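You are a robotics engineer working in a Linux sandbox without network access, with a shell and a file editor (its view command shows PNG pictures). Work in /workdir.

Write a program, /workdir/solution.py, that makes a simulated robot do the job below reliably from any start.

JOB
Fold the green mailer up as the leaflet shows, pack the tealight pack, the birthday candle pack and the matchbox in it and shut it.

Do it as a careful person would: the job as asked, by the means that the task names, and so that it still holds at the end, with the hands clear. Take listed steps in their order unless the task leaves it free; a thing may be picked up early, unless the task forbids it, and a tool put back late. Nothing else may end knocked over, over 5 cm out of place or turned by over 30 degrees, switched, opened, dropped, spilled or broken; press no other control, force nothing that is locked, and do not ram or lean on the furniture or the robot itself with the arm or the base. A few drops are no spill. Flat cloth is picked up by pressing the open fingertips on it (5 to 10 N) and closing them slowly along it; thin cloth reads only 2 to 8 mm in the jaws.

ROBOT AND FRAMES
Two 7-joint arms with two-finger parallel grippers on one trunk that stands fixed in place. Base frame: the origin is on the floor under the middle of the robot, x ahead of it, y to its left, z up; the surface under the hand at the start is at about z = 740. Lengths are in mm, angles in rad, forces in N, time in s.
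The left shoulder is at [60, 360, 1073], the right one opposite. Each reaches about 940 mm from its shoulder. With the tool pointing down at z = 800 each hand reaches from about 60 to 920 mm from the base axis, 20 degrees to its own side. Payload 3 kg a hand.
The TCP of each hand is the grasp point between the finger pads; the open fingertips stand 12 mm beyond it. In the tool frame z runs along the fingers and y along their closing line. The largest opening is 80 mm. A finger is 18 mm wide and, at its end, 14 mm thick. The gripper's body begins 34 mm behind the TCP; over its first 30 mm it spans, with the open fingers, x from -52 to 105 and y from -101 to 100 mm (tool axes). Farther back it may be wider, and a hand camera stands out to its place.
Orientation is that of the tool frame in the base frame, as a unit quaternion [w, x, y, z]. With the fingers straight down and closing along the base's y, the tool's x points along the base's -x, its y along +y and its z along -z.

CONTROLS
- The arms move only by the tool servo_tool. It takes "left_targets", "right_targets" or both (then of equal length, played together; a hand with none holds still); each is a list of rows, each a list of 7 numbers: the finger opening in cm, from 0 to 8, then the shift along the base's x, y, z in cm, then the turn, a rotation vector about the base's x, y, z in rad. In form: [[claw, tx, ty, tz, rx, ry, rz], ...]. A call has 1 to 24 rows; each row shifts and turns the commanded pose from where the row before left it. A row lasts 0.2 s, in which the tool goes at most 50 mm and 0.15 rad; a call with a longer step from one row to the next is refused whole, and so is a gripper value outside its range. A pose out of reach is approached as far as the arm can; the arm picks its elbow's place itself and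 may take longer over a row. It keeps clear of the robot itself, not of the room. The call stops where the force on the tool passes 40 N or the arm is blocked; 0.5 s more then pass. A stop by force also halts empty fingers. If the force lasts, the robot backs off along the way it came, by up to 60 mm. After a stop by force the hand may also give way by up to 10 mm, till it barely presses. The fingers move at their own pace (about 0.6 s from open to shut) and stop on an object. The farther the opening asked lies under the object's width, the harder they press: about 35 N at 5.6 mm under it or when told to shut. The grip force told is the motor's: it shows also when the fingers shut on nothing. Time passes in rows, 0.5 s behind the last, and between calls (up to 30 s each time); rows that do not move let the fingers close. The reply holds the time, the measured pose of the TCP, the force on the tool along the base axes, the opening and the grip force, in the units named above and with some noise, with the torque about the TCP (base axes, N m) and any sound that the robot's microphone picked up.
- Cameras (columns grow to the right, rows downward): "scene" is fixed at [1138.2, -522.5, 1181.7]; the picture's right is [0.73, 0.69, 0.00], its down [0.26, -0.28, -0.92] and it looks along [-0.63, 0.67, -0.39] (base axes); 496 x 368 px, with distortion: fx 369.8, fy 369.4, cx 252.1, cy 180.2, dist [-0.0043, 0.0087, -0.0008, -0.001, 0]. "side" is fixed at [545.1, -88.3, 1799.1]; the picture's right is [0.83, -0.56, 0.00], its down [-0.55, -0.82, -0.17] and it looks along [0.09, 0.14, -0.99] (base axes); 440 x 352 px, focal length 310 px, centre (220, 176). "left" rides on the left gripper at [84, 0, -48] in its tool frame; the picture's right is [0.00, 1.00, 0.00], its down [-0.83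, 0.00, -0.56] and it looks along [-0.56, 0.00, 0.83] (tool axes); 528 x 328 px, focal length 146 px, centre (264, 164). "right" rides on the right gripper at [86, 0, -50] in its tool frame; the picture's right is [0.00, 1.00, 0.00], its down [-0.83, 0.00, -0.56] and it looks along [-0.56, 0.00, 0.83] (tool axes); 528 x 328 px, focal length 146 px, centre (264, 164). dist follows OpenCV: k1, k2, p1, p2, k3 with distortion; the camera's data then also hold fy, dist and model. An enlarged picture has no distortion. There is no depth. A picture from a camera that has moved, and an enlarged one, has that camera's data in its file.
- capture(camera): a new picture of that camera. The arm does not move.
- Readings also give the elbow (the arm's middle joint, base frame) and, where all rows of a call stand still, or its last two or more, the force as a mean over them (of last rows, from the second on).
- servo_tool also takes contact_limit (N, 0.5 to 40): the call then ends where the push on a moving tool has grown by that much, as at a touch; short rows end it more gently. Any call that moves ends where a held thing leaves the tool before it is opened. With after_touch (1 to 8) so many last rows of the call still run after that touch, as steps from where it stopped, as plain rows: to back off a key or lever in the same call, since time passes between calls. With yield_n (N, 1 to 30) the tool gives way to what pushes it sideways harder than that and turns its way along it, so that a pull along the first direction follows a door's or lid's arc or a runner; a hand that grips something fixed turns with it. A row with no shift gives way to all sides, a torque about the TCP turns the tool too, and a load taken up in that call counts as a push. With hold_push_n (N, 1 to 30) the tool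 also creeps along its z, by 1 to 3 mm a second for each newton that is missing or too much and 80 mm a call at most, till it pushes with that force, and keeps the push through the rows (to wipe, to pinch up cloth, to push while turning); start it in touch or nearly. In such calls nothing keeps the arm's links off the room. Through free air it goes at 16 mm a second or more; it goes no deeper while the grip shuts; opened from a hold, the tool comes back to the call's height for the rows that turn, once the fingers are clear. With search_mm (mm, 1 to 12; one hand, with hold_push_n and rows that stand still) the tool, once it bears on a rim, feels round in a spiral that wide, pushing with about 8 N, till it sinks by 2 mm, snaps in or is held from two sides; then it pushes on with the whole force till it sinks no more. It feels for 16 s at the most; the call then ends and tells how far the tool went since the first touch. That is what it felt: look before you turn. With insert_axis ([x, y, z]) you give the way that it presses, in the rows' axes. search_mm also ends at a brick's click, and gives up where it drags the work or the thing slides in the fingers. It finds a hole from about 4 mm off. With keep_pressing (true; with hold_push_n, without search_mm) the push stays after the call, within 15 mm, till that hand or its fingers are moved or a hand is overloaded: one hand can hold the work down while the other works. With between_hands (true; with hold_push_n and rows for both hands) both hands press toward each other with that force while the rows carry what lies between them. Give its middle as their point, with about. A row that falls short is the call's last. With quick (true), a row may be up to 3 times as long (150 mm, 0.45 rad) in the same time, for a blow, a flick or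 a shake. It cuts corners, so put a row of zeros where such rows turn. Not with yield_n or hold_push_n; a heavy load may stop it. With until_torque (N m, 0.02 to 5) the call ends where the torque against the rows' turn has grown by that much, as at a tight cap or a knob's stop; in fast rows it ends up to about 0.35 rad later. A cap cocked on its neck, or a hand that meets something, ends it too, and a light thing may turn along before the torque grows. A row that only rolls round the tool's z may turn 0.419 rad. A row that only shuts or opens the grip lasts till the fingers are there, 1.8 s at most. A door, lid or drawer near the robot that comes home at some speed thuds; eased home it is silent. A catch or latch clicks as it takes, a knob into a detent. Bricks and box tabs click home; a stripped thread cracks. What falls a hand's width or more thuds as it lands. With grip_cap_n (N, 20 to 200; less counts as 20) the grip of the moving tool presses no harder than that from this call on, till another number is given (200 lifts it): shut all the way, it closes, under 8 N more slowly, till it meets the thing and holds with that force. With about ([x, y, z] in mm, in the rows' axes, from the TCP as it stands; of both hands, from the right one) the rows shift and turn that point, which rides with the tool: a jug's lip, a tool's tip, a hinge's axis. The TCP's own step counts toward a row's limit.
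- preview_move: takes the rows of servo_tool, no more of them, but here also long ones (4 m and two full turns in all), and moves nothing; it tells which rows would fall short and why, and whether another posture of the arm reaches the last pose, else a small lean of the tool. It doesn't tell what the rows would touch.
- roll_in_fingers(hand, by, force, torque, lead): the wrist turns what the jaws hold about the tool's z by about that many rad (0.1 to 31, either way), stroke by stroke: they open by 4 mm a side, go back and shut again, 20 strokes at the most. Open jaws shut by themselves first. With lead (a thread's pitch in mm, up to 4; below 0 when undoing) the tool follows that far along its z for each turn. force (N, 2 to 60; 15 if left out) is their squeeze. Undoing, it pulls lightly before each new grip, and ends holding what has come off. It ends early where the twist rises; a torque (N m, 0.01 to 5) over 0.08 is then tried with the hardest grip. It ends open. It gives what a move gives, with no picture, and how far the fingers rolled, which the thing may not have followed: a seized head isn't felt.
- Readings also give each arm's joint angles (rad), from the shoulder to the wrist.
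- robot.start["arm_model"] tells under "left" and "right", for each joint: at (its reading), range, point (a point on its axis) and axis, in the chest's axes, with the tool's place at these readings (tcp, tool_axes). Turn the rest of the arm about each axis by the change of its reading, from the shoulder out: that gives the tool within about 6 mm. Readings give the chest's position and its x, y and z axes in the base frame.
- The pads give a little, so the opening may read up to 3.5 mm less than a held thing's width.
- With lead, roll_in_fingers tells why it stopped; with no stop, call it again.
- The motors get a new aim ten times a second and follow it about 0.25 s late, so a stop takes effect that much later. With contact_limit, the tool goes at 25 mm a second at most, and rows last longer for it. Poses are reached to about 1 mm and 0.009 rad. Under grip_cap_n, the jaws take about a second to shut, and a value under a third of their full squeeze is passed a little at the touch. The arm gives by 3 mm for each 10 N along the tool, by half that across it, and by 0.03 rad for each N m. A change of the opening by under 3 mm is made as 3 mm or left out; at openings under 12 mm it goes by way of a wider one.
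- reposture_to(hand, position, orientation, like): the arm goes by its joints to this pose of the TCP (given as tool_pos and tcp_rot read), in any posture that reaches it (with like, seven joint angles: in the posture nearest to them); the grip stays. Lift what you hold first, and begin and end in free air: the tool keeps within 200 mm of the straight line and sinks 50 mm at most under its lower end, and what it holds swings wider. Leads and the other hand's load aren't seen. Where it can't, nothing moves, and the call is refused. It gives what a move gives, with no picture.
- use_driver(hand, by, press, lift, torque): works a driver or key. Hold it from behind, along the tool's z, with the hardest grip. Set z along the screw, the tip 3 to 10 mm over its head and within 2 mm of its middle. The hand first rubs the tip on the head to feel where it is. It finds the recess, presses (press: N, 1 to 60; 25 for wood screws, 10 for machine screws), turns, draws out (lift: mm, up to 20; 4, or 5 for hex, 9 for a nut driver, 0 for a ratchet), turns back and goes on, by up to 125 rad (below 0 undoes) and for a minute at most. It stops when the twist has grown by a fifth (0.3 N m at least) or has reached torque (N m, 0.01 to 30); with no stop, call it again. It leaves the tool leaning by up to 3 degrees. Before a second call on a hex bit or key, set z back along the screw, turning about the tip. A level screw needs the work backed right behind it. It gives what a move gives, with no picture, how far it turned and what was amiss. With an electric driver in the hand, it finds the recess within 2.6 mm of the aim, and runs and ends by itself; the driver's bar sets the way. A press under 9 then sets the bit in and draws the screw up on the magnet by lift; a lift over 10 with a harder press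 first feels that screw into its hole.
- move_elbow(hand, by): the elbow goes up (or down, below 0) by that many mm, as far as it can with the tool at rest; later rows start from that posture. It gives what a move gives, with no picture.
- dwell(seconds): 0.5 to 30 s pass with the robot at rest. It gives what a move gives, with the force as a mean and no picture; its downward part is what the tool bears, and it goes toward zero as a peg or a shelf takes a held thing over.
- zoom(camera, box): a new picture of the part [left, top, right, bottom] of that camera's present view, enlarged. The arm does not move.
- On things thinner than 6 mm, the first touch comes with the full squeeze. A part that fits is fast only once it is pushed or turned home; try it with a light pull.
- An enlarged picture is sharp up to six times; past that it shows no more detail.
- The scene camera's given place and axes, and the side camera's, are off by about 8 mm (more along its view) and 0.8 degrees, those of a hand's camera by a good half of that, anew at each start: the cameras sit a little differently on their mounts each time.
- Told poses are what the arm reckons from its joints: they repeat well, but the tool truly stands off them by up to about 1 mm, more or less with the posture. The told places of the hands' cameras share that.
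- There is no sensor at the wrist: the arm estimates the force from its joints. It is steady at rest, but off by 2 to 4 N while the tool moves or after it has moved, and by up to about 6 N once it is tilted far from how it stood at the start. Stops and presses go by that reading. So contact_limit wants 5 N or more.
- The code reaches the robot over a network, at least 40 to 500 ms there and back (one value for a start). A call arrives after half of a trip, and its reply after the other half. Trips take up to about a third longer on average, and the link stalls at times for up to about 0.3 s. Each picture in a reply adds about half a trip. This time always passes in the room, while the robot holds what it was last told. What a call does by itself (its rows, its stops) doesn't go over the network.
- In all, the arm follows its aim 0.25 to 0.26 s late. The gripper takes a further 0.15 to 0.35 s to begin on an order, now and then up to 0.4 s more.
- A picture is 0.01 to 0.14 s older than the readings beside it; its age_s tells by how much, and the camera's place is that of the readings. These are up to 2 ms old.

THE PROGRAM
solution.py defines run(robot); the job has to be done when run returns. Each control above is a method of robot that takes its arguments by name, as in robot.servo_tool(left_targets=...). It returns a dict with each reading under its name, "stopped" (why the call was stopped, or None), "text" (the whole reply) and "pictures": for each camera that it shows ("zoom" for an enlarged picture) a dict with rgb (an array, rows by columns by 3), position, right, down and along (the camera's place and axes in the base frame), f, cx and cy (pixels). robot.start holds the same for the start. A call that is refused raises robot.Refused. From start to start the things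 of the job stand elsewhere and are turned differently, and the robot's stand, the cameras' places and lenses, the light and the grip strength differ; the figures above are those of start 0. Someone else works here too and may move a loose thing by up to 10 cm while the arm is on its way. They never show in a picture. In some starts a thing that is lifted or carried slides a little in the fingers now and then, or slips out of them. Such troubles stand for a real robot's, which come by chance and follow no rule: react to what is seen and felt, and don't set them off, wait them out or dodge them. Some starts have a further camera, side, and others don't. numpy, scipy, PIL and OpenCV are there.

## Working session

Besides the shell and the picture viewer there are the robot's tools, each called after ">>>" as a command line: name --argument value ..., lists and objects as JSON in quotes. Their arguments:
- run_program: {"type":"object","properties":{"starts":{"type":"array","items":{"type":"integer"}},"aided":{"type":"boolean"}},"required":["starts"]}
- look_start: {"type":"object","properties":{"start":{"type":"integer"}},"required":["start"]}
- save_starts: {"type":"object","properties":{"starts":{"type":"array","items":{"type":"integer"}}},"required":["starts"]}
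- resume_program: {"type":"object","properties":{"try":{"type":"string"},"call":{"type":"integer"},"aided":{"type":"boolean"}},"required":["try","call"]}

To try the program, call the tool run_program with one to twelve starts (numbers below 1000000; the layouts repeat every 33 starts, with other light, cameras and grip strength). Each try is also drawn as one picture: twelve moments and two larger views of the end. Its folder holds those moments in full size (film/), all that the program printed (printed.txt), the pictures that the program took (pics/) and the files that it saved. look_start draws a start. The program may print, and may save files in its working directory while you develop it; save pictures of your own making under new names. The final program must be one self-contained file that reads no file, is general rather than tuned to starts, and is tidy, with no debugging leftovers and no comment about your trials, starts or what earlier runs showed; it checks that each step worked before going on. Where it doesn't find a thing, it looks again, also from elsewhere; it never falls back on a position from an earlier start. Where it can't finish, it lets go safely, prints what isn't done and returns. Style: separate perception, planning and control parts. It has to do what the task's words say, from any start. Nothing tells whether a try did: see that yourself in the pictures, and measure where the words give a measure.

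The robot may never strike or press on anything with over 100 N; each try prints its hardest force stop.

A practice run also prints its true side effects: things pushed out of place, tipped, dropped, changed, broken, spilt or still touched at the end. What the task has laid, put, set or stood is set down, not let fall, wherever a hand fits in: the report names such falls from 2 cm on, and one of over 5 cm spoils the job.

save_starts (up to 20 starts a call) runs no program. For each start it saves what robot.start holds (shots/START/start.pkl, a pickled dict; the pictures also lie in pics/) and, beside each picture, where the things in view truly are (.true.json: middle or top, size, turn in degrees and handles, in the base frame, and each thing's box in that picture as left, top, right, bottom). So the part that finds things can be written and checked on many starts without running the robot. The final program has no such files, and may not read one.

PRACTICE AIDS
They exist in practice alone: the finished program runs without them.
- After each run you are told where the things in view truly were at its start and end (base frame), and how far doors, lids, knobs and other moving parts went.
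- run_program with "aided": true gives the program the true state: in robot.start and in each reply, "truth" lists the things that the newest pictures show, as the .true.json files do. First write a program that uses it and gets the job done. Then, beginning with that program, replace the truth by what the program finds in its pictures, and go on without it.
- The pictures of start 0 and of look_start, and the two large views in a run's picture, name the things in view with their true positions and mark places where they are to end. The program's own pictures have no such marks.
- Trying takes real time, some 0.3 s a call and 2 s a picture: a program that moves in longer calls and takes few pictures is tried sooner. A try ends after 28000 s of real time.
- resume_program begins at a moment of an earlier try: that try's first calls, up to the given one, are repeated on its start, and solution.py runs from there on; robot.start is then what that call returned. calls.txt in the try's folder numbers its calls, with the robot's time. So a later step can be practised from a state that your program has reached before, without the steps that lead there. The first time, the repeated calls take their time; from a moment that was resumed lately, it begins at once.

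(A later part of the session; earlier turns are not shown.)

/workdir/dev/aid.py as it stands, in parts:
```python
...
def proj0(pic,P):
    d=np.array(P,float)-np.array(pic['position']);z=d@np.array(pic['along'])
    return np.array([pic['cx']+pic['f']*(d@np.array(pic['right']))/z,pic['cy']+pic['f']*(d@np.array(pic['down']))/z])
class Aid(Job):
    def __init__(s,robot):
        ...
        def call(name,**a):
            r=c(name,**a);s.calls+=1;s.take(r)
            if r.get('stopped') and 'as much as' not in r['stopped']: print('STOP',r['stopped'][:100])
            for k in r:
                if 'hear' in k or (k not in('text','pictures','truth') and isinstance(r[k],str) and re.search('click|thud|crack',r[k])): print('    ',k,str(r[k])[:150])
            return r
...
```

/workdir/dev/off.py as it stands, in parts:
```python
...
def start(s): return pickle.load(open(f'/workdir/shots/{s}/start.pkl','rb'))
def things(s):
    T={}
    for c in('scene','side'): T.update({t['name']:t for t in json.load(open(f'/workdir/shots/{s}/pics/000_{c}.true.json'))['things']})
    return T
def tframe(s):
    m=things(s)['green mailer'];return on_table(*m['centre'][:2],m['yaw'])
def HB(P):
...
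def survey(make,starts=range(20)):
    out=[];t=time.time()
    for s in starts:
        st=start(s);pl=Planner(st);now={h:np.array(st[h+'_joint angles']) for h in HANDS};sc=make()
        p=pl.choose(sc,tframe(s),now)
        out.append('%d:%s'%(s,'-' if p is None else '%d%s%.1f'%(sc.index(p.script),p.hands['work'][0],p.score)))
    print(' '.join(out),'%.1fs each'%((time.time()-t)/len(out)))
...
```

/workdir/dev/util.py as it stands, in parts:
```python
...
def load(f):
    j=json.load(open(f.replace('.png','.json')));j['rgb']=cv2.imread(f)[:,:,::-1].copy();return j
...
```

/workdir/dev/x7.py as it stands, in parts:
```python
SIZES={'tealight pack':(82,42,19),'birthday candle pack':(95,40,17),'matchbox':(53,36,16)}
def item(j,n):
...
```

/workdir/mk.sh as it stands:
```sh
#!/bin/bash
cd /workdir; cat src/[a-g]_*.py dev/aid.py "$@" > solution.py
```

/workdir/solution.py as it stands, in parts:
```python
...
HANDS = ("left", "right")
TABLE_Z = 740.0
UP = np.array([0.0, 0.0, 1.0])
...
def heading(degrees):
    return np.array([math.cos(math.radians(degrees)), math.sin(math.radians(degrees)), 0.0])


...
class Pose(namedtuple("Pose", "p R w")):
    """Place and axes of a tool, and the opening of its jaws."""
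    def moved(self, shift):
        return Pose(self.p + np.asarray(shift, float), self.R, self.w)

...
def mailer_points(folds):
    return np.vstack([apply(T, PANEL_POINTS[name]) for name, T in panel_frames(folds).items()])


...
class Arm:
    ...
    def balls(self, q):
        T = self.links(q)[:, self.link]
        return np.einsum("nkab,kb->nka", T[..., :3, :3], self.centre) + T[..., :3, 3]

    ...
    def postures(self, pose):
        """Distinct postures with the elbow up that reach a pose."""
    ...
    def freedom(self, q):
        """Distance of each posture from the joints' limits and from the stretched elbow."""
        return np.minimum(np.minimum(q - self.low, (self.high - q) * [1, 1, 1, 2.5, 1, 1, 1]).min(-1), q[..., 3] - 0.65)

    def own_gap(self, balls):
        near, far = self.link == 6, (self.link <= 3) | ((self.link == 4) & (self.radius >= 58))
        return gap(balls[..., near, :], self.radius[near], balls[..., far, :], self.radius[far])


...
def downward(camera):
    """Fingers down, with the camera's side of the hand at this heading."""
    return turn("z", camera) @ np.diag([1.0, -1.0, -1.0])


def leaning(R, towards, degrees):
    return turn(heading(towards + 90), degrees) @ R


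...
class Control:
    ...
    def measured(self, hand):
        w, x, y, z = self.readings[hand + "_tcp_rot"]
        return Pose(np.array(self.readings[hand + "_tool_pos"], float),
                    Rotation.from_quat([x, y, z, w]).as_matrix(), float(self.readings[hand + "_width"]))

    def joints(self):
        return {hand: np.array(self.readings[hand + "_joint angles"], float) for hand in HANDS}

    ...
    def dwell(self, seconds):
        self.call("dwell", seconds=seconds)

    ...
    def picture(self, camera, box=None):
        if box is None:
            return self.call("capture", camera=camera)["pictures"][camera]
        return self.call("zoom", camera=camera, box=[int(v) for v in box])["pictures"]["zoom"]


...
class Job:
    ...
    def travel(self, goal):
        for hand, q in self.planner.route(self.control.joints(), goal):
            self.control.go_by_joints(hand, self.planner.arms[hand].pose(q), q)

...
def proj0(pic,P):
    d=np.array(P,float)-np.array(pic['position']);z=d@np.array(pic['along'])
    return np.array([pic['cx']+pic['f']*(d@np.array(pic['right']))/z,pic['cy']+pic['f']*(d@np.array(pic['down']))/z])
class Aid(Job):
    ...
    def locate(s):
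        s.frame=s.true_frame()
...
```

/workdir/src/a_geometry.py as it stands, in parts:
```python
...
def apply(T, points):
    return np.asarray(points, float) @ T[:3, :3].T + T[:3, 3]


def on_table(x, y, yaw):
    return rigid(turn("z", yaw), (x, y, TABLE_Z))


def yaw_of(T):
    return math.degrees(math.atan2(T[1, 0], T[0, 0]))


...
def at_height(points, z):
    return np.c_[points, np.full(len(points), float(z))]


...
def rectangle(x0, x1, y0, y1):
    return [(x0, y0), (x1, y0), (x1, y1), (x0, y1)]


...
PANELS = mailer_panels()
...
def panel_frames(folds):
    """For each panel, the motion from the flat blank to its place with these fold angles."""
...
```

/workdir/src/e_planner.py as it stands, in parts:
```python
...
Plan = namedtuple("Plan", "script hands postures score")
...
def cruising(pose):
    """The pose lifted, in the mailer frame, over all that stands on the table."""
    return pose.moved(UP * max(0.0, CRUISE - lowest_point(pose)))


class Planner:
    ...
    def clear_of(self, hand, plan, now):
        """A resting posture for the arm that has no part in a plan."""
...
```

View /tmp/m.png

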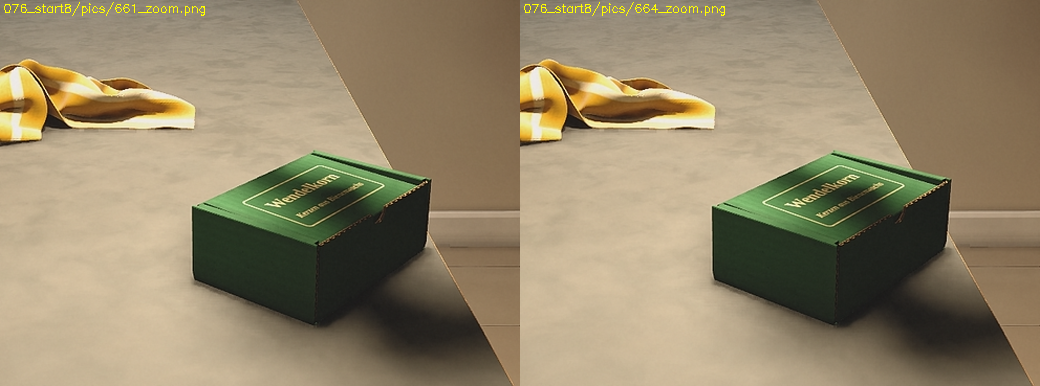

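```bash
cd /workdir; cat > dev/lay.py <<'E'
exec(open('/workdir/dev/off.py').read())
import PIL.Image as I
tiles=[]
for s in range(20):
    st=start(s);T=things(s);F=tframe(s)
    pic=st['pictures']['side'];k=0.25;W,H=330,300
    gx=1300-np.arange(H)/k;gy=750-np.arange(W)/k;X,Y=np.meshgrid(gx,gy,indexing='ij');P=np.stack([X,Y,0*X+740],-1)
    d=P-np.array(pic['position']);z=d@np.array(pic['along']);u=pic['cx']+pic['f']*(d@np.array(pic['right']))/z;v=pic['cy']+pic['f']*(d@np.array(pic['down']))/z
    im=cv2.remap(np.ascontiguousarray(pic['rgb']),u.astype('f4'),v.astype('f4'),cv2.INTER_LINEAR)
    px=lambda Q:np.c_[(750-np.array(Q)[:,1])*k,(1300-np.array(Q)[:,0])*k].round().astype('i4')
    o=[]
    for n,t in T.items():
        if n.startswith('green mailer') or 'centre' not in t: continue
        G=on_table(*t['centre'][:2],t.get('yaw',0));a,b=t.get('size',(20,20))[:2]
        cv2.polylines(im,[px(apply(G,at_height(rectangle(-a/2,a/2,-b/2,b/2),0)))],True,(255,0,0),1)
        if not any(w in n for w in('tealight','candle pack','matchbox')): L=np.linalg.inv(F)@G;o.append('%s %s %s %.0f'%(n[:16],np.round(t.get('size',0)),L[:2,3].round(),yaw_of(L)))
    for nme,Tn in panel_frames({}).items(): cv2.polylines(im,[px(apply(F,at_height(PANELS[nme].outline,0)))],True,(0,255,255),1)
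    cv2.circle(im,tuple(px([[580,90]])[0].tolist()),3,(255,0,255),-1)
    cv2.putText(im,str(s),(3,14),0,.5,(255,255,0),2);tiles.append(im);print(s,F[:2,3].round(),'%.0f'%yaw_of(F),o)
I.fromarray(np.vstack([np.hstack(tiles[i*5:i*5+5]) for i in range(4)])).save('/tmp/m.png')
E
python3 dev/lay.py
```

```text
0 [518. 186.] -23 []
1 [487. 160.] -45 []
2 [551. 177.] 125 []
3 [536. 137.] -42 []
4 [524. 130.] -62 []
5 [ 492. -276.] -43 []
6 [ 420. -220.] -75 []
7 [618. 115.] -6 []
8 [536. 137.] -71 []
9 [520. 238.] -32 []
10 [497. 140.] 32 ['yellow tea towel 0 [ -11. -461.] -32']
11 [517. 126.] -1 []
12 [474.  53.] -48 ['mailer leaflet [420. 193. 265.] [ 71. 454.] 1']
13 [520. 237.] -45 []
14 [517. 133.] -59 []
15 [565. 136.] -64 []
16 [477. 100.] -78 []
17 [580. 237.] -46 []
18 [499. 202.] -39 []
19 [502. 218.] -76 []
```

View /tmp/m.png

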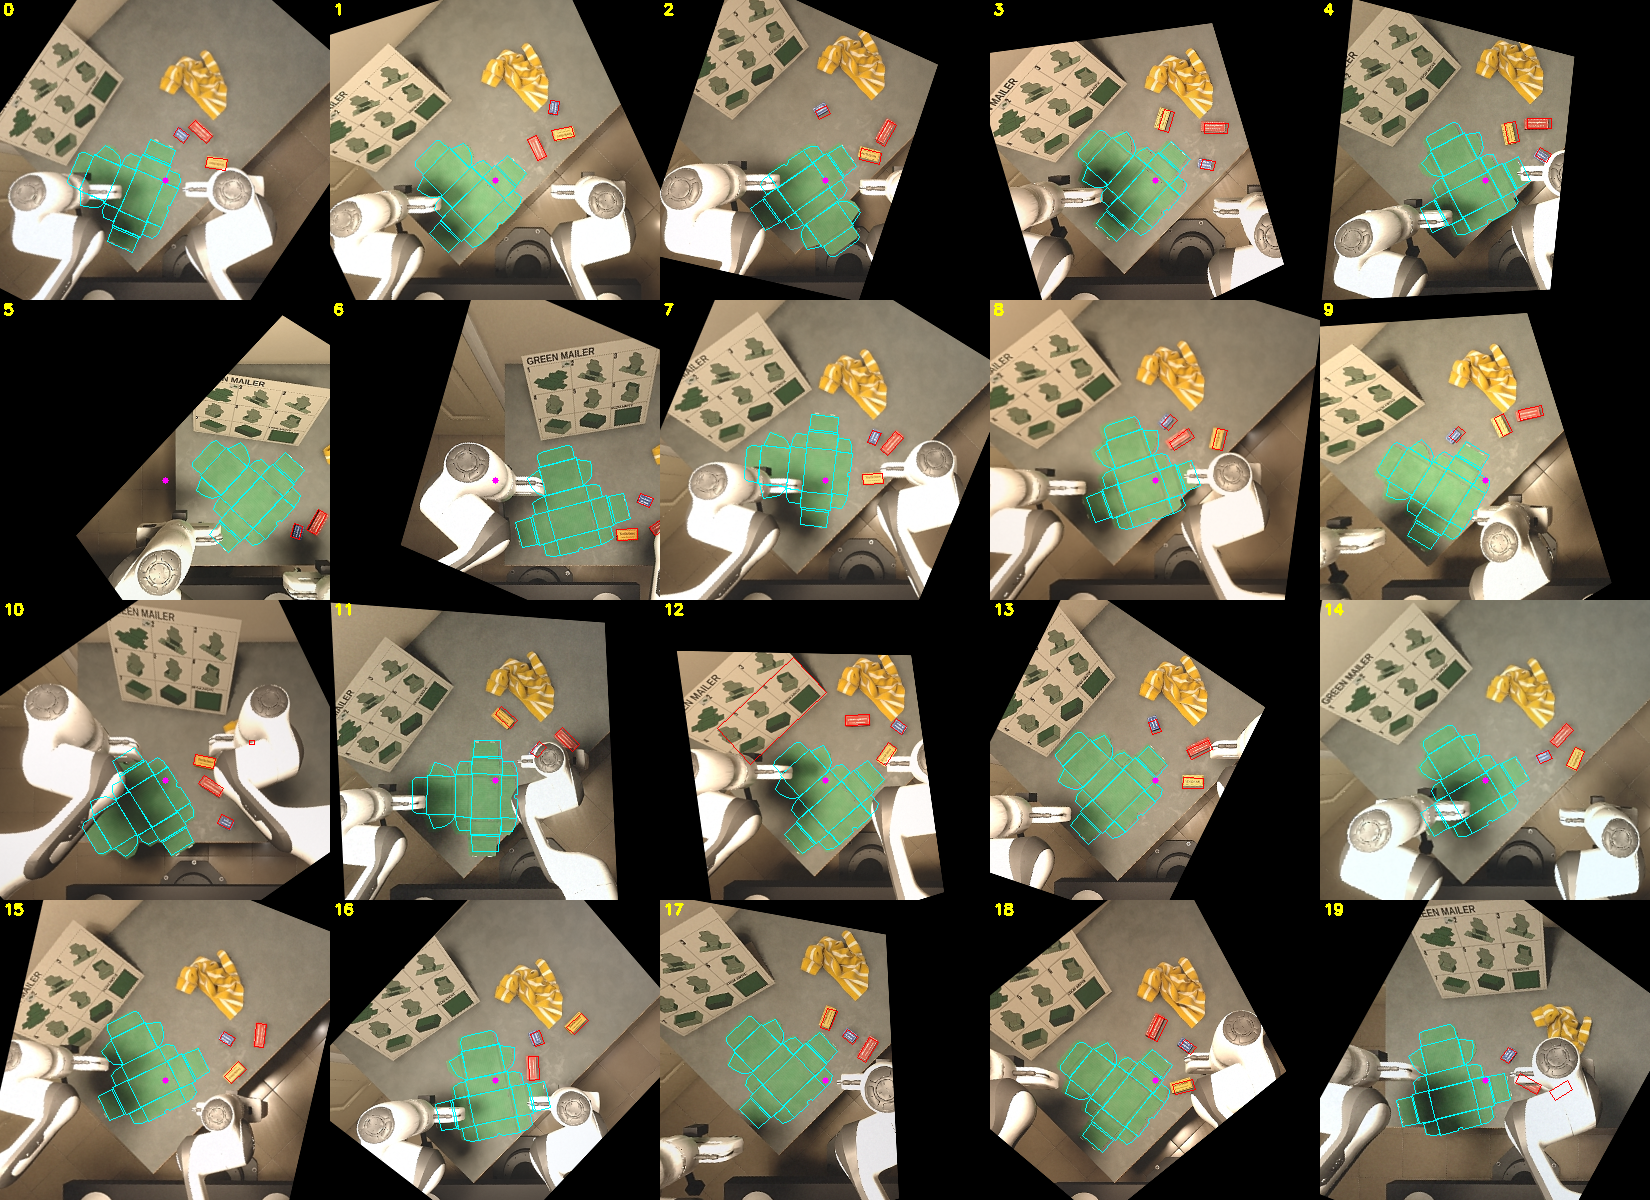

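```bash
cd /workdir; python3 - <<'E'
s=open('src/e_planner.py').read()
s+='''
    def vantage(self, hand, target, bearing, tilt, now):
        """Postures for both arms in which this hand's camera looks down on a target, or None."""
        arm, other = self.arms[hand], HANDS[hand == "left"]
        R = leaning(downward(bearing + 180), bearing + 180, tilt)
        pose = cruising(Pose(np.zeros(3), R, 80.0)).moved(UP * 15)
        back = (pose.p[2] + 50) * math.tan(math.radians(22 + tilt)) - 84
        q = arm.postures(pose.moved((*target[:2], TABLE_Z) - heading(bearing) * back))
        q = q[(arm.freedom(q) > 0.15) & (arm.own_gap(arm.balls(q)) > 0)]
        if not len(q):
            return None
        q = q[np.argmin(np.abs(q - now[hand]).max(1) + np.abs(q[:, 2]))]
        return {hand: q, other: self.clear_of(other, Plan(None, None, {hand: q[None]}, 0), now)}
'''
open('src/e_planner.py','w').write(s)
E
cat > dev/x8.py <<'E'
import pickle
def main(j):
    c=j.control;j.locate();out=[]
    def snap(cam,box,tag):
        p=c.picture(cam,box);out.append(dict(cam=cam,tag=tag,pic=p,q=c.joints(),w={h:c.readings[h+'_width'] for h in HANDS},tool={h:tuple(c.measured(h)) for h in HANDS}));return p
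    def both(cam,tag):
        H,W=c.robot.start['pictures'][cam]['rgb'].shape[:2];p=snap(cam,[0,0,W,H],tag+' full');k=W/p['rgb'].shape[1]
        u=np.array([proj0(p,P) for P in apply(j.frame,mailer_points({})[::5])])*k
        lo=np.maximum(u.min(0)-12,0);hi=np.minimum(u.max(0)+12,(W,H));z=snap(cam,[*lo,*hi],tag+' zoom')
        if tag=='start': print(cam,p['rgb'].shape,z['rgb'].shape,(hi-lo).round(),[k for k in p if k not in('rgb','position','right','down','along')])
    for cam in c.robot.start['pictures']: both(cam,'start')
    target=apply(j.frame,(0,70,0))
    for h in HANDS:
        for b,t in((-100,0),(0,15),(100,0)):
            g=j.planner.vantage(h,target,b,t,c.joints())
            if g is None: print('no',h,b);continue
            try: j.travel(g)
            except Failure as e: print(h,b,e);continue
            c.dwell(0.5);both(h,'survey')
            if b==0:
                for cam in('scene','side'): both(cam,'mid')
    pickle.dump(dict(views=out,frame=j.frame,T=j.T,start={k:v for k,v in c.robot.start.items()}),open('survey.pkl','wb'))
E
./mk.sh dev/x8.py; cat >> solution.py <<'E'
E
```

```text
(no output)
```

>>> run_program --starts '[0,2,6,10,12]' --aided true

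```text
start 0: the program ran to its end; ended at 37 s after 43 calls; force stops 0; side effects: none; picture: runs/077_start0/film.png
truly, at the start (base frame, mm): green mailer middle [518.0, 186.0, 741.0], turned -23.0 degrees; tealight pack middle [647.0, -114.0, 749.0], turned 82.0 degrees; green mailer inside top [519.0, 190.0, 743.0], turned -23.0 degrees; birthday candle pack middle [774.0, -51.0, 748.0], turned -132.0 degrees; matchbox middle [760.0, 27.0, 748.0], turned -127.0 degrees; green mailer back wall middle [553.0, 270.0, 741.0], turned to -0.0 degrees (shut 90.0, open 0.0); green mailer left back ear middle [450.0, 312.0, 741.0], turned to 0.0 degrees (shut 90.0, open 0.0); green mailer lid middle [588.0, 353.0, 741.0], turned to -0.0 degrees (shut 90.0, open 0.0); green mailer right back ear middle [655.0, 226.0, 741.0], turned to 0.0 degrees (shut 90.0, open 0.0); green mailer left outer wall middle [406.0, 233.0, 741.0], turned to -0.0 degrees (shut 90.0, open 0.0); green mailer left lid wing middle [495.0, 393.0, 741.0], turned to 0.0 degrees (shut 90.0, open 0.0); green mailer right outer wall middle [629.0, 139.0, 741.0], turned to -0.0 degrees (shut 90.0, open 0.0); green mailer right lid wing middle [681.0, 315.0, 741.0], turned to 0.0 degrees (shut 90.0, open 0.0); green mailer left wall top middle [373.0, 246.0, 741.0], turned to 0.0 degrees (shut 90.0, open 0.0); green mailer front wall middle [483.0, 102.0, 741.0], turned to 0.0 degrees (shut 90.0, open 0.0); green mailer right wall top middle [663.0, 125.0, 741.0], turned to 0.0 degrees (shut 90.0, open 0.0)
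truly, at the end (base frame, mm): green mailer middle [518.0, 186.0, 741.0], turned -23.0 degrees; tealight pack middle [647.0, -114.0, 749.0], turned 82.0 degrees; green mailer inside top [519.0, 190.0, 743.0], turned -23.0 degrees; birthday candle pack middle [774.0, -51.0, 748.0], turned -132.0 degrees; matchbox middle [760.0, 27.0, 748.0], turned -127.0 degrees; green mailer back wall middle [553.0, 270.0, 741.0], turned to -0.0 degrees (shut 90.0, open 0.0); green mailer right outer wall middle [629.0, 139.0, 741.0], turned to -0.0 degrees (shut 90.0, open 0.0); green mailer right back ear middle [655.0, 226.0, 741.0], turned to 0.0 degrees (shut 90.0, open 0.0); green mailer front wall middle [483.0, 102.0, 741.0], turned to 0.0 degrees (shut 90.0, open 0.0); green mailer right wall top middle [663.0, 125.0, 741.0], turned to 0.0 degrees (shut 90.0, open 0.0); green mailer right front ear middle [586.0, 60.0, 741.0], turned to -0.0 degrees (shut 90.0, open 0.0); green mailer left outer wall middle [406.0, 233.0, 741.0], turned to -0.0 degrees (shut 90.0, open 0.0); green mailer right inner wall middle [695.0, 112.0, 741.0], turned to 0.0 degrees (shut 90.0, open 0.0); green mailer left back ear middle [450.0, 312.0, 741.0], turned to 0.0 degrees (shut 90.0, open 0.0); green mailer lid middle [588.0, 353.0, 741.0], turned to -0.0 degrees (shut 90.0, open 0.0); green mailer right lid wing middle [681.0, 315.0, 741.0], turned to 0.0 degrees (shut 90.0, open 0.0)
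truly, parts that move: green mailer back wall turns from 90 (shut) to 0 (open) degrees: -0 at the start, -0 to -0 on the way, -0 at the end; green mailer left back ear turns from 90 (shut) to 0 (open) degrees: 0 at the start, 0 to 0 on the way, 0 at the end; green mailer lid turns from 90 (shut) to 0 (open) degrees: -0 at the start, -0 to -0 on the way, -0 at the end; green mailer right back ear turns from 90 (shut) to 0 (open) degrees: 0 at the start, 0 to 0 on the way, 0 at the end; green mailer left outer wall turns from 90 (shut) to 0 (open) degrees: -0 at the start, -0 to -0 on the way, -0 at the end; green mailer left lid wing turns from 90 (shut) to 0 (open) degrees: 0 at the start, 0 to 0 on the way, 0 at the end; green mailer right outer wall turns from 90 (shut) to 0 (open) degrees: -0 at the start, -0 to -0 on the way, -0 at the end; green mailer right lid wing turns from 90 (shut) to 0 (open) degrees: 0 at the start, 0 to 0 on the way, 0 at the end
scene (369, 496, 3) (369, 496, 3) [173.  91.] ['f', 'cx', 'cy', 'age_s']
right (328, 528, 3) (328, 528, 3) [215. 182.] ['f', 'cx', 'cy', 'age_s']
left (328, 528, 3) (328, 528, 3) [215. 195.] ['f', 'cx', 'cy', 'age_s']
side (352, 440, 3) (352, 440, 3) [151. 144.] ['f', 'cx', 'cy', 'age_s']
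no right -100

start 2: the program ran to its end; ended at 45 s after 48 calls; force stops 0; side effects: none; picture: runs/077_start2/film.png
truly, at the start (base frame, mm): green mailer middle [551.0, 177.0, 741.0], turned 125.0 degrees; tealight pack middle [676.0, -90.0, 749.0], turned 76.0 degrees; green mailer inside top [548.0, 175.0, 743.0], turned 125.0 degrees; birthday candle pack middle [767.0, -154.0, 748.0], turned -30.0 degrees; matchbox middle [852.0, 100.0, 748.0], turned 120.0 degrees; green mailer front wall middle [625.0, 230.0, 741.0], turned to 0.0 degrees (shut 90.0, open 0.0); green mailer right front ear middle [560.0, 320.0, 741.0], turned to -0.0 degrees (shut 90.0, open 0.0); green mailer right outer wall middle [481.0, 276.0, 741.0], turned to -0.0 degrees (shut 90.0, open 0.0); green mailer right wall top middle [460.0, 305.0, 741.0], turned to -0.0 degrees (shut 90.0, open 0.0); green mailer left lid wing middle [461.0, -11.0, 741.0], turned to 0.0 degrees (shut 90.0, open 0.0); green mailer left back ear middle [542.0, 34.0, 741.0], turned to 0.0 degrees (shut 90.0, open 0.0); green mailer left front ear middle [689.0, 139.0, 741.0], turned to -0.0 degrees (shut 90.0, open 0.0); green mailer left inner wall middle [662.0, 21.0, 741.0], turned to 0.0 degrees (shut 90.0, open 0.0); green mailer right inner wall middle [439.0, 334.0, 741.0], turned to 0.0 degrees (shut 90.0, open 0.0); green mailer back wall middle [476.0, 124.0, 741.0], turned to -0.0 degrees (shut 90.0, open 0.0); green mailer right back ear middle [413.0, 216.0, 741.0], turned to -0.0 degrees (shut 90.0, open 0.0)
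truly, at the end (base frame, mm): green mailer middle [551.0, 177.0, 741.0], turned 125.0 degrees; tealight pack middle [676.0, -90.0, 749.0], turned 76.0 degrees; green mailer inside top [548.0, 175.0, 743.0], turned 125.0 degrees; birthday candle pack middle [767.0, -154.0, 748.0], turned -30.0 degrees; matchbox middle [852.0, 100.0, 748.0], turned 120.0 degrees; green mailer left back ear middle [542.0, 34.0, 741.0], turned to 0.0 degrees (shut 90.0, open 0.0); green mailer back wall middle [476.0, 124.0, 741.0], turned to -0.0 degrees (shut 90.0, open 0.0); green mailer left lid wing middle [461.0, -11.0, 741.0], turned to 0.0 degrees (shut 90.0, open 0.0); green mailer lid middle [403.0, 72.0, 741.0], turned to -0.0 degrees (shut 90.0, open 0.0); green mailer left outer wall middle [621.0, 79.0, 741.0], turned to -0.0 degrees (shut 90.0, open 0.0); green mailer left wall top middle [642.0, 49.0, 741.0], turned to 0.0 degrees (shut 90.0, open 0.0); green mailer left inner wall middle [662.0, 21.0, 741.0], turned to 0.0 degrees (shut 90.0, open 0.0); green mailer right back ear middle [413.0, 216.0, 741.0], turned to -0.0 degrees (shut 90.0, open 0.0); green mailer tuck flap middle [333.0, 22.0, 741.0], turned to -0.0 degrees (shut 90.0, open 0.0); green mailer right lid wing middle [344.0, 154.0, 741.0], turned to 0.0 degrees (shut 90.0, open 0.0); green mailer left front ear middle [689.0, 139.0, 741.0], turned to -0.0 degrees (shut 90.0, open 0.0)
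truly, parts that move: green mailer front wall turns from 90 (shut) to 0 (open) degrees: 0 at the start, 0 to 0 on the way, 0 at the end; green mailer right front ear turns from 90 (shut) to 0 (open) degrees: -0 at the start, -0 to -0 on the way, -0 at the end; green mailer right outer wall turns from 90 (shut) to 0 (open) degrees: -0 at the start, -0 to -0 on the way, -0 at the end; green mailer right wall top turns from 90 (shut) to 0 (open) degrees: -0 at the start, -0 to -0 on the way, -0 at the end; green mailer left lid wing turns from 90 (shut) to 0 (open) degrees: 0 at the start, 0 to 0 on the way, 0 at the end; green mailer left back ear turns from 90 (shut) to 0 (open) degrees: 0 at the start, 0 to 0 on the way, 0 at the end; green mailer left front ear turns from 90 (shut) to 0 (open) degrees: -0 at the start, -0 to -0 on the way, -0 at the end; green mailer left inner wall turns from 90 (shut) to 0 (open) degrees: 0 at the start, 0 to 0 on the way, 0 at the end
scene (369, 496, 3) (369, 496, 3) [232. 110.] ['f', 'cx', 'cy', 'age_s']
right (328, 528, 3) (328, 528, 3) [228. 170.] ['f', 'cx', 'cy', 'age_s']
left (328, 528, 3) (328, 528, 3) [273. 164.] ['f', 'cx', 'cy', 'age_s']
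side (352, 440, 3) (352, 440, 3) [204. 207.] ['f', 'cx', 'cy', 'age_s']

start 6: the program ran to its end; ended at 59 s after 50 calls; force stops 0; side effects: none; picture: runs/077_start6/film.png
truly, at the start (base frame, mm): green mailer middle [420.0, -220.0, 741.0], turned -75.0 degrees; tealight pack middle [364.0, -437.0, 749.0], turned -87.0 degrees; green mailer inside top [424.0, -219.0, 743.0], turned -75.0 degrees; birthday candle pack middle [401.0, -577.0, 748.0], turned -57.0 degrees; matchbox middle [500.0, -509.0, 748.0], turned -112.0 degrees; green mailer left back ear middle [478.0, -89.0, 741.0], turned to 0.0 degrees (shut 90.0, open 0.0); green mailer left lid wing middle [569.0, -75.0, 741.0], turned to 0.0 degrees (shut 90.0, open 0.0); green mailer left wall top middle [379.0, -68.0, 741.0], turned to 0.0 degrees (shut 90.0, open 0.0); green mailer left outer wall middle [389.0, -103.0, 741.0], turned to -0.0 degrees (shut 90.0, open 0.0); green mailer left inner wall middle [370.0, -34.0, 741.0], turned to 0.0 degrees (shut 90.0, open 0.0); green mailer back wall middle [508.0, -196.0, 741.0], turned to -0.0 degrees (shut 90.0, open 0.0); green mailer right inner wall middle [470.0, -405.0, 741.0], turned to 0.0 degrees (shut 90.0, open 0.0); green mailer lid middle [595.0, -173.0, 741.0], turned to -0.0 degrees (shut 90.0, open 0.0); green mailer right wall top middle [461.0, -371.0, 741.0], turned to 0.0 degrees (shut 90.0, open 0.0); green mailer right front ear middle [362.0, -351.0, 741.0], turned to -0.0 degrees (shut 90.0, open 0.0); green mailer left front ear middle [304.0, -136.0, 741.0], turned to -0.0 degrees (shut 90.0, open 0.0)
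truly, at the end (base frame, mm): green mailer middle [420.0, -220.0, 741.0], turned -75.0 degrees; tealight pack middle [364.0, -437.0, 749.0], turned -87.0 degrees; green mailer inside top [424.0, -219.0, 743.0], turned -75.0 degrees; birthday candle pack middle [401.0, -577.0, 748.0], turned -57.0 degrees; matchbox middle [500.0, -509.0, 748.0], turned -112.0 degrees; green mailer right back ear middle [536.0, -304.0, 741.0], turned to 0.0 degrees (shut 90.0, open 0.0); green mailer back wall middle [508.0, -196.0, 741.0], turned to -0.0 degrees (shut 90.0, open 0.0); green mailer right outer wall middle [451.0, -337.0, 741.0], turned to -0.0 degrees (shut 90.0, open 0.0); green mailer right wall top middle [461.0, -371.0, 741.0], turned to 0.0 degrees (shut 90.0, open 0.0); green mailer right lid wing middle [622.0, -270.0, 741.0], turned to 0.0 degrees (shut 90.0, open 0.0); green mailer lid middle [595.0, -173.0, 741.0], turned to -0.0 degrees (shut 90.0, open 0.0); green mailer right inner wall middle [470.0, -405.0, 741.0], turned to 0.0 degrees (shut 90.0, open 0.0); green mailer right front ear middle [362.0, -351.0, 741.0], turned to -0.0 degrees (shut 90.0, open 0.0); green mailer front wall middle [332.0, -244.0, 741.0], turned to 0.0 degrees (shut 90.0, open 0.0); green mailer left back ear middle [478.0, -89.0, 741.0], turned to 0.0 degrees (shut 90.0, open 0.0); green mailer left outer wall middle [389.0, -103.0, 741.0], turned to -0.0 degrees (shut 90.0, open 0.0)
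truly, parts that move: green mailer left back ear turns from 90 (shut) to 0 (open) degrees: 0 at the start, 0 to 0 on the way, 0 at the end; green mailer left lid wing turns from 90 (shut) to 0 (open) degrees: 0 at the start, 0 to 0 on the way, 0 at the end; green mailer left wall top turns from 90 (shut) to 0 (open) degrees: 0 at the start, 0 to 0 on the way, 0 at the end; green mailer left outer wall turns from 90 (shut) to 0 (open) degrees: -0 at the start, -0 to -0 on the way, -0 at the end; green mailer left inner wall turns from 90 (shut) to 0 (open) degrees: 0 at the start, 0 to 0 on the way, 0 at the end; green mailer back wall turns from 90 (shut) to 0 (open) degrees: -0 at the start, -0 to -0 on the way, -0 at the end; green mailer right inner wall turns from 90 (shut) to 0 (open) degrees: 0 at the start, 0 to 0 on the way, 0 at the end; green mailer lid turns from 90 (shut) to 0 (open) degrees: -0 at the start, -0 to -0 on the way, -0 at the end
scene (369, 496, 3) (369, 496, 3) [260. 153.] ['f', 'cx', 'cy', 'age_s']
right (328, 528, 3) (328, 528, 3) [230. 174.] ['f', 'cx', 'cy', 'age_s']
left (328, 528, 3) (328, 528, 3) [233. 197.] ['f', 'cx', 'cy', 'age_s']
side (352, 440, 3) (352, 440, 3) [162. 167.] ['f', 'cx', 'cy', 'age_s']

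start 10: the program ran to its end; ended at 52 s after 46 calls; force stops 0; side effects: none; picture: runs/077_start10/film.png
truly, at the start (base frame, mm): green mailer middle [497.0, 140.0, 741.0], turned 32.0 degrees; tealight pack middle [656.0, -65.0, 749.0], turned -103.0 degrees; green mailer inside top [495.0, 143.0, 743.0], turned 32.0 degrees; birthday candle pack middle [558.0, -93.0, 748.0], turned 57.0 degrees; matchbox middle [414.0, -149.0, 748.0], turned 63.0 degrees; yellow tea towel middle [732.0, -257.0, 761.0], its own corners [[827.0, -175.0, 741.0], [780.0, -263.0, 741.0], [784.0, -347.0, 741.0], [559.0, -200.0, 741.0]], 24% lying open; green mailer right outer wall middle [599.0, 204.0, 741.0], turned to -0.0 degrees (shut 90.0, open 0.0); green mailer right back ear middle [543.0, 275.0, 741.0], turned to 0.0 degrees (shut 90.0, open 0.0); green mailer right wall top middle [629.0, 223.0, 741.0], turned to 0.0 degrees (shut 90.0, open 0.0); green mailer right inner wall middle [659.0, 242.0, 741.0], turned to 0.0 degrees (shut 90.0, open 0.0); green mailer back wall middle [448.0, 217.0, 741.0], turned to -0.0 degrees (shut 90.0, open 0.0); green mailer right front ear middle [639.0, 123.0, 741.0], turned to -0.0 degrees (shut 90.0, open 0.0); green mailer left front ear middle [451.0, 4.0, 741.0], turned to -0.0 degrees (shut 90.0, open 0.0); green mailer front wall middle [545.0, 63.0, 741.0], turned to 0.0 degrees (shut 90.0, open 0.0); green mailer right lid wing middle [485.0, 348.0, 741.0], turned to 0.0 degrees (shut 90.0, open 0.0); green mailer lid middle [400.0, 293.0, 741.0], turned to -0.0 degrees (shut 90.0, open 0.0)
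truly, at the end (base frame, mm): green mailer middle [497.0, 140.0, 741.0], turned 32.0 degrees; tealight pack middle [656.0, -65.0, 749.0], turned -103.0 degrees; green mailer inside top [495.0, 143.0, 743.0], turned 32.0 degrees; birthday candle pack middle [558.0, -93.0, 748.0], turned 57.0 degrees; matchbox middle [414.0, -149.0, 748.0], turned 63.0 degrees; green mailer back wall middle [448.0, 217.0, 741.0], turned to -0.0 degrees (shut 90.0, open 0.0); green mailer left outer wall middle [394.0, 75.0, 741.0], turned to -0.0 degrees (shut 90.0, open 0.0); green mailer front wall middle [545.0, 63.0, 741.0], turned to 0.0 degrees (shut 90.0, open 0.0); green mailer left back ear middle [354.0, 157.0, 741.0], turned to 0.0 degrees (shut 90.0, open 0.0); green mailer left front ear middle [451.0, 4.0, 741.0], turned to -0.0 degrees (shut 90.0, open 0.0); green mailer left wall top middle [364.0, 56.0, 741.0], turned to -0.0 degrees (shut 90.0, open 0.0); green mailer right outer wall middle [599.0, 204.0, 741.0], turned to -0.0 degrees (shut 90.0, open 0.0); green mailer right back ear middle [543.0, 275.0, 741.0], turned to 0.0 degrees (shut 90.0, open 0.0); green mailer left inner wall middle [334.0, 37.0, 741.0], turned to -0.0 degrees (shut 90.0, open 0.0); green mailer right front ear middle [639.0, 123.0, 741.0], turned to -0.0 degrees (shut 90.0, open 0.0); green mailer lid middle [400.0, 293.0, 741.0], turned to -0.0 degrees (shut 90.0, open 0.0)
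truly, parts that move: green mailer right outer wall turns from 90 (shut) to 0 (open) degrees: -0 at the start, -0 to -0 on the way, -0 at the end; green mailer right back ear turns from 90 (shut) to 0 (open) degrees: 0 at the start, 0 to 0 on the way, 0 at the end; green mailer right wall top turns from 90 (shut) to 0 (open) degrees: 0 at the start, 0 to 0 on the way, 0 at the end; green mailer right inner wall turns from 90 (shut) to 0 (open) degrees: 0 at the start, 0 to 0 on the way, 0 at the end; green mailer back wall turns from 90 (shut) to 0 (open) degrees: -0 at the start, -0 to -0 on the way, -0 at the end; green mailer right front ear turns from 90 (shut) to 0 (open) degrees: -0 at the start, -0 to -0 on the way, -0 at the end; green mailer left front ear turns from 90 (shut) to 0 (open) degrees: -0 at the start, -0 to -0 on the way, -0 at the end; green mailer front wall turns from 90 (shut) to 0 (open) degrees: 0 at the start, 0 to 0 on the way, 0 at the end
scene (369, 496, 3) (369, 496, 3) [233. 147.] ['f', 'cx', 'cy', 'age_s']
right (328, 528, 3) (328, 528, 3) [187. 169.] ['f', 'cx', 'cy', 'age_s']
left (328, 528, 3) (328, 528, 3) [278. 169.] ['f', 'cx', 'cy', 'age_s']
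side (352, 440, 3) (352, 440, 3) [147. 150.] ['f', 'cx', 'cy', 'age_s']

start 12: the program ran to its end; ended at 47 s after 50 calls; force stops 0; side effects: none; picture: runs/077_start12/film.png
truly, at the start (base frame, mm): green mailer middle [474.0, 53.0, 741.0], turned -48.0 degrees; tealight pack middle [685.0, -155.0, 749.0], turned -35.0 degrees; green mailer inside top [477.0, 56.0, 743.0], turned -48.0 degrees; birthday candle pack middle [821.0, -38.0, 748.0], turned -87.0 degrees; matchbox middle [796.0, -203.0, 748.0], turned 54.0 degrees; green mailer lid middle [609.0, 175.0, 741.0], turned to -0.0 degrees (shut 90.0, open 0.0); green mailer tuck flap middle [673.0, 232.0, 741.0], turned to -0.0 degrees (shut 90.0, open 0.0); green mailer left lid wing middle [542.0, 250.0, 741.0], turned to 0.0 degrees (shut 90.0, open 0.0); green mailer back wall middle [542.0, 115.0, 741.0], turned to -0.0 degrees (shut 90.0, open 0.0); green mailer right lid wing middle [677.0, 100.0, 741.0], turned to 0.0 degrees (shut 90.0, open 0.0); green mailer left back ear middle [467.0, 196.0, 741.0], turned to 0.0 degrees (shut 90.0, open 0.0); green mailer right back ear middle [616.0, 31.0, 741.0], turned to 0.0 degrees (shut 90.0, open 0.0); mailer leaflet middle [859.0, 304.0, 873.0], turned -47.0 degrees; green mailer left outer wall middle [393.0, 143.0, 741.0], turned to -0.0 degrees (shut 90.0, open 0.0); green mailer right outer wall middle [555.0, -37.0, 741.0], turned to -0.0 degrees (shut 90.0, open 0.0); green mailer left wall top middle [369.0, 170.0, 741.0], turned to 0.0 degrees (shut 90.0, open 0.0)
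truly, at the end (base frame, mm): green mailer middle [474.0, 53.0, 741.0], turned -48.0 degrees; tealight pack middle [685.0, -155.0, 749.0], turned -35.0 degrees; green mailer inside top [477.0, 56.0, 743.0], turned -48.0 degrees; birthday candle pack middle [821.0, -38.0, 748.0], turned -87.0 degrees; matchbox middle [796.0, -203.0, 748.0], turned 54.0 degrees; green mailer right outer wall middle [555.0, -37.0, 741.0], turned to -0.0 degrees (shut 90.0, open 0.0); green mailer right back ear middle [616.0, 31.0, 741.0], turned to 0.0 degrees (shut 90.0, open 0.0); green mailer back wall middle [542.0, 115.0, 741.0], turned to -0.0 degrees (shut 90.0, open 0.0); green mailer right wall top middle [579.0, -63.0, 741.0], turned to 0.0 degrees (shut 90.0, open 0.0); green mailer right front ear middle [481.0, -90.0, 741.0], turned to -0.0 degrees (shut 90.0, open 0.0); green mailer front wall middle [406.0, -8.0, 741.0], turned to 0.0 degrees (shut 90.0, open 0.0); green mailer right inner wall middle [603.0, -90.0, 741.0], turned to 0.0 degrees (shut 90.0, open 0.0); green mailer right lid wing middle [677.0, 100.0, 741.0], turned to 0.0 degrees (shut 90.0, open 0.0); green mailer lid middle [609.0, 175.0, 741.0], turned to -0.0 degrees (shut 90.0, open 0.0); green mailer left back ear middle [467.0, 196.0, 741.0], turned to 0.0 degrees (shut 90.0, open 0.0); green mailer left outer wall middle [393.0, 143.0, 741.0], turned to -0.0 degrees (shut 90.0, open 0.0)
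truly, parts that move: green mailer lid turns from 90 (shut) to 0 (open) degrees: -0 at the start, -0 to -0 on the way, -0 at the end; green mailer tuck flap turns from 90 (shut) to 0 (open) degrees: -0 at the start, -0 to -0 on the way, -0 at the end; green mailer left lid wing turns from 90 (shut) to 0 (open) degrees: 0 at the start, 0 to 0 on the way, 0 at the end; green mailer back wall turns from 90 (shut) to 0 (open) degrees: -0 at the start, -0 to -0 on the way, -0 at the end; green mailer right lid wing turns from 90 (shut) to 0 (open) degrees: 0 at the start, 0 to 0 on the way, 0 at the end; green mailer left back ear turns from 90 (shut) to 0 (open) degrees: 0 at the start, 0 to 0 on the way, 0 at the end; green mailer right back ear turns from 90 (shut) to 0 (open) degrees: 0 at the start, 0 to 0 on the way, 0 at the end; green mailer left outer wall turns from 90 (shut) to 0 (open) degrees: -0 at the start, -0 to -0 on the way, -0 at the end
scene (369, 496, 3) (369, 496, 3) [241. 104.] ['f', 'cx', 'cy', 'age_s']
right (328, 528, 3) (328, 528, 3) [208. 161.] ['f', 'cx', 'cy', 'age_s']
left (328, 528, 3) (328, 528, 3) [294. 179.] ['f', 'cx', 'cy', 'age_s']
side (352, 440, 3) (352, 440, 3) [200. 189.] ['f', 'cx', 'cy', 'age_s']
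```

```bash
cd /workdir; ls runs/077_start12 | head; python3 - <<'E'
import pickle,numpy as np,cv2,PIL.Image as I
d=pickle.load(open('runs/077_start12/survey.pkl','rb'))
V=[v for v in d['views'] if v['tag'].endswith('full')]
t=[]
for v in V[:12]:
    im=cv2.resize(v['pic']['rgb'],(400,260));cv2.putText(im,v['cam']+' '+v['tag'],(3,14),0,.5,(255,255,0),1);t.append(im)
I.fromarray(np.vstack([np.hstack(t[i*4:i*4+4]) for i in range(3)])).save('/tmp/m.png')
for s in (0,2,6,10,12):
    d=pickle.load(open(f'runs/077_start{s}/survey.pkl','rb'))
    print(s,[(k,p['rgb'].shape[:2],round(p['f'],1),round(p['cx'],1),'dist' in p) for k,p in d['start']['pictures'].items()],[(v['cam'],round(v['pic']['f'],1),round(v['pic']['cx'],1),round(v['pic']['cy'],1)) for v in d['views'][:8:2]])
E
```

```text
calls.txt
film
film.png
pics
printed.txt
solution.py
survey.pkl
0 [('scene', (368, 496), 369.8, 252.1, True), ('right', (328, 528), 145.6, 264.0, False), ('left', (328, 528), 145.6, 264.0, False), ('side', (352, 440), 310.1, 220.0, False)] [('scene', 369.7, 251.5, 180.3), ('right', 145.6, 264.0, 164.0), ('left', 145.6, 264.0, 164.0), ('side', 310.1, 220.0, 176.0)]
2 [('scene', (368, 496), 464.4, 252.1, True), ('right', (328, 528), 145.6, 264.0, False), ('left', (328, 528), 145.6, 264.0, False), ('side', (352, 440), 443.0, 220.0, False)] [('scene', 464.0, 251.5, 180.2), ('right', 145.6, 264.0, 164.0), ('left', 145.6, 264.0, 164.0), ('side', 443.0, 220.0, 176.0)]
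6 [('scene', (368, 496), 433.3, 252.1, True), ('right', (328, 528), 145.6, 264.0, False), ('left', (328, 528), 145.6, 264.0, False), ('side', (352, 440), 327.5, 220.0, False)] [('scene', 433.0, 251.5, 180.2), ('right', 145.6, 264.0, 164.0), ('left', 145.6, 264.0, 164.0), ('side', 327.5, 220.0, 176.0)]
10 [('scene', (368, 496), 422.9, 252.1, True), ('right', (328, 528), 145.6, 264.0, False), ('left', (328, 528), 145.6, 264.0, False), ('side', (352, 440), 302.5, 220.0, False)] [('scene', 422.7, 251.5, 180.2), ('right', 145.6, 264.0, 164.0), ('left', 145.6, 264.0, 164.0), ('side', 302.5, 220.0, 176.0)]
12 [('scene', (368, 496), 491.2, 252.1, True), ('right', (328, 528), 145.6, 264.0, False), ('left', (328, 528), 145.6, 264.0, False), ('side', (352, 440), 417.5, 220.0, False)] [('scene', 490.8, 251.6, 180.3), ('right', 145.6, 264.0, 164.0), ('left', 145.6, 264.0, 164.0), ('side', 417.5, 220.0, 176.0)]
```

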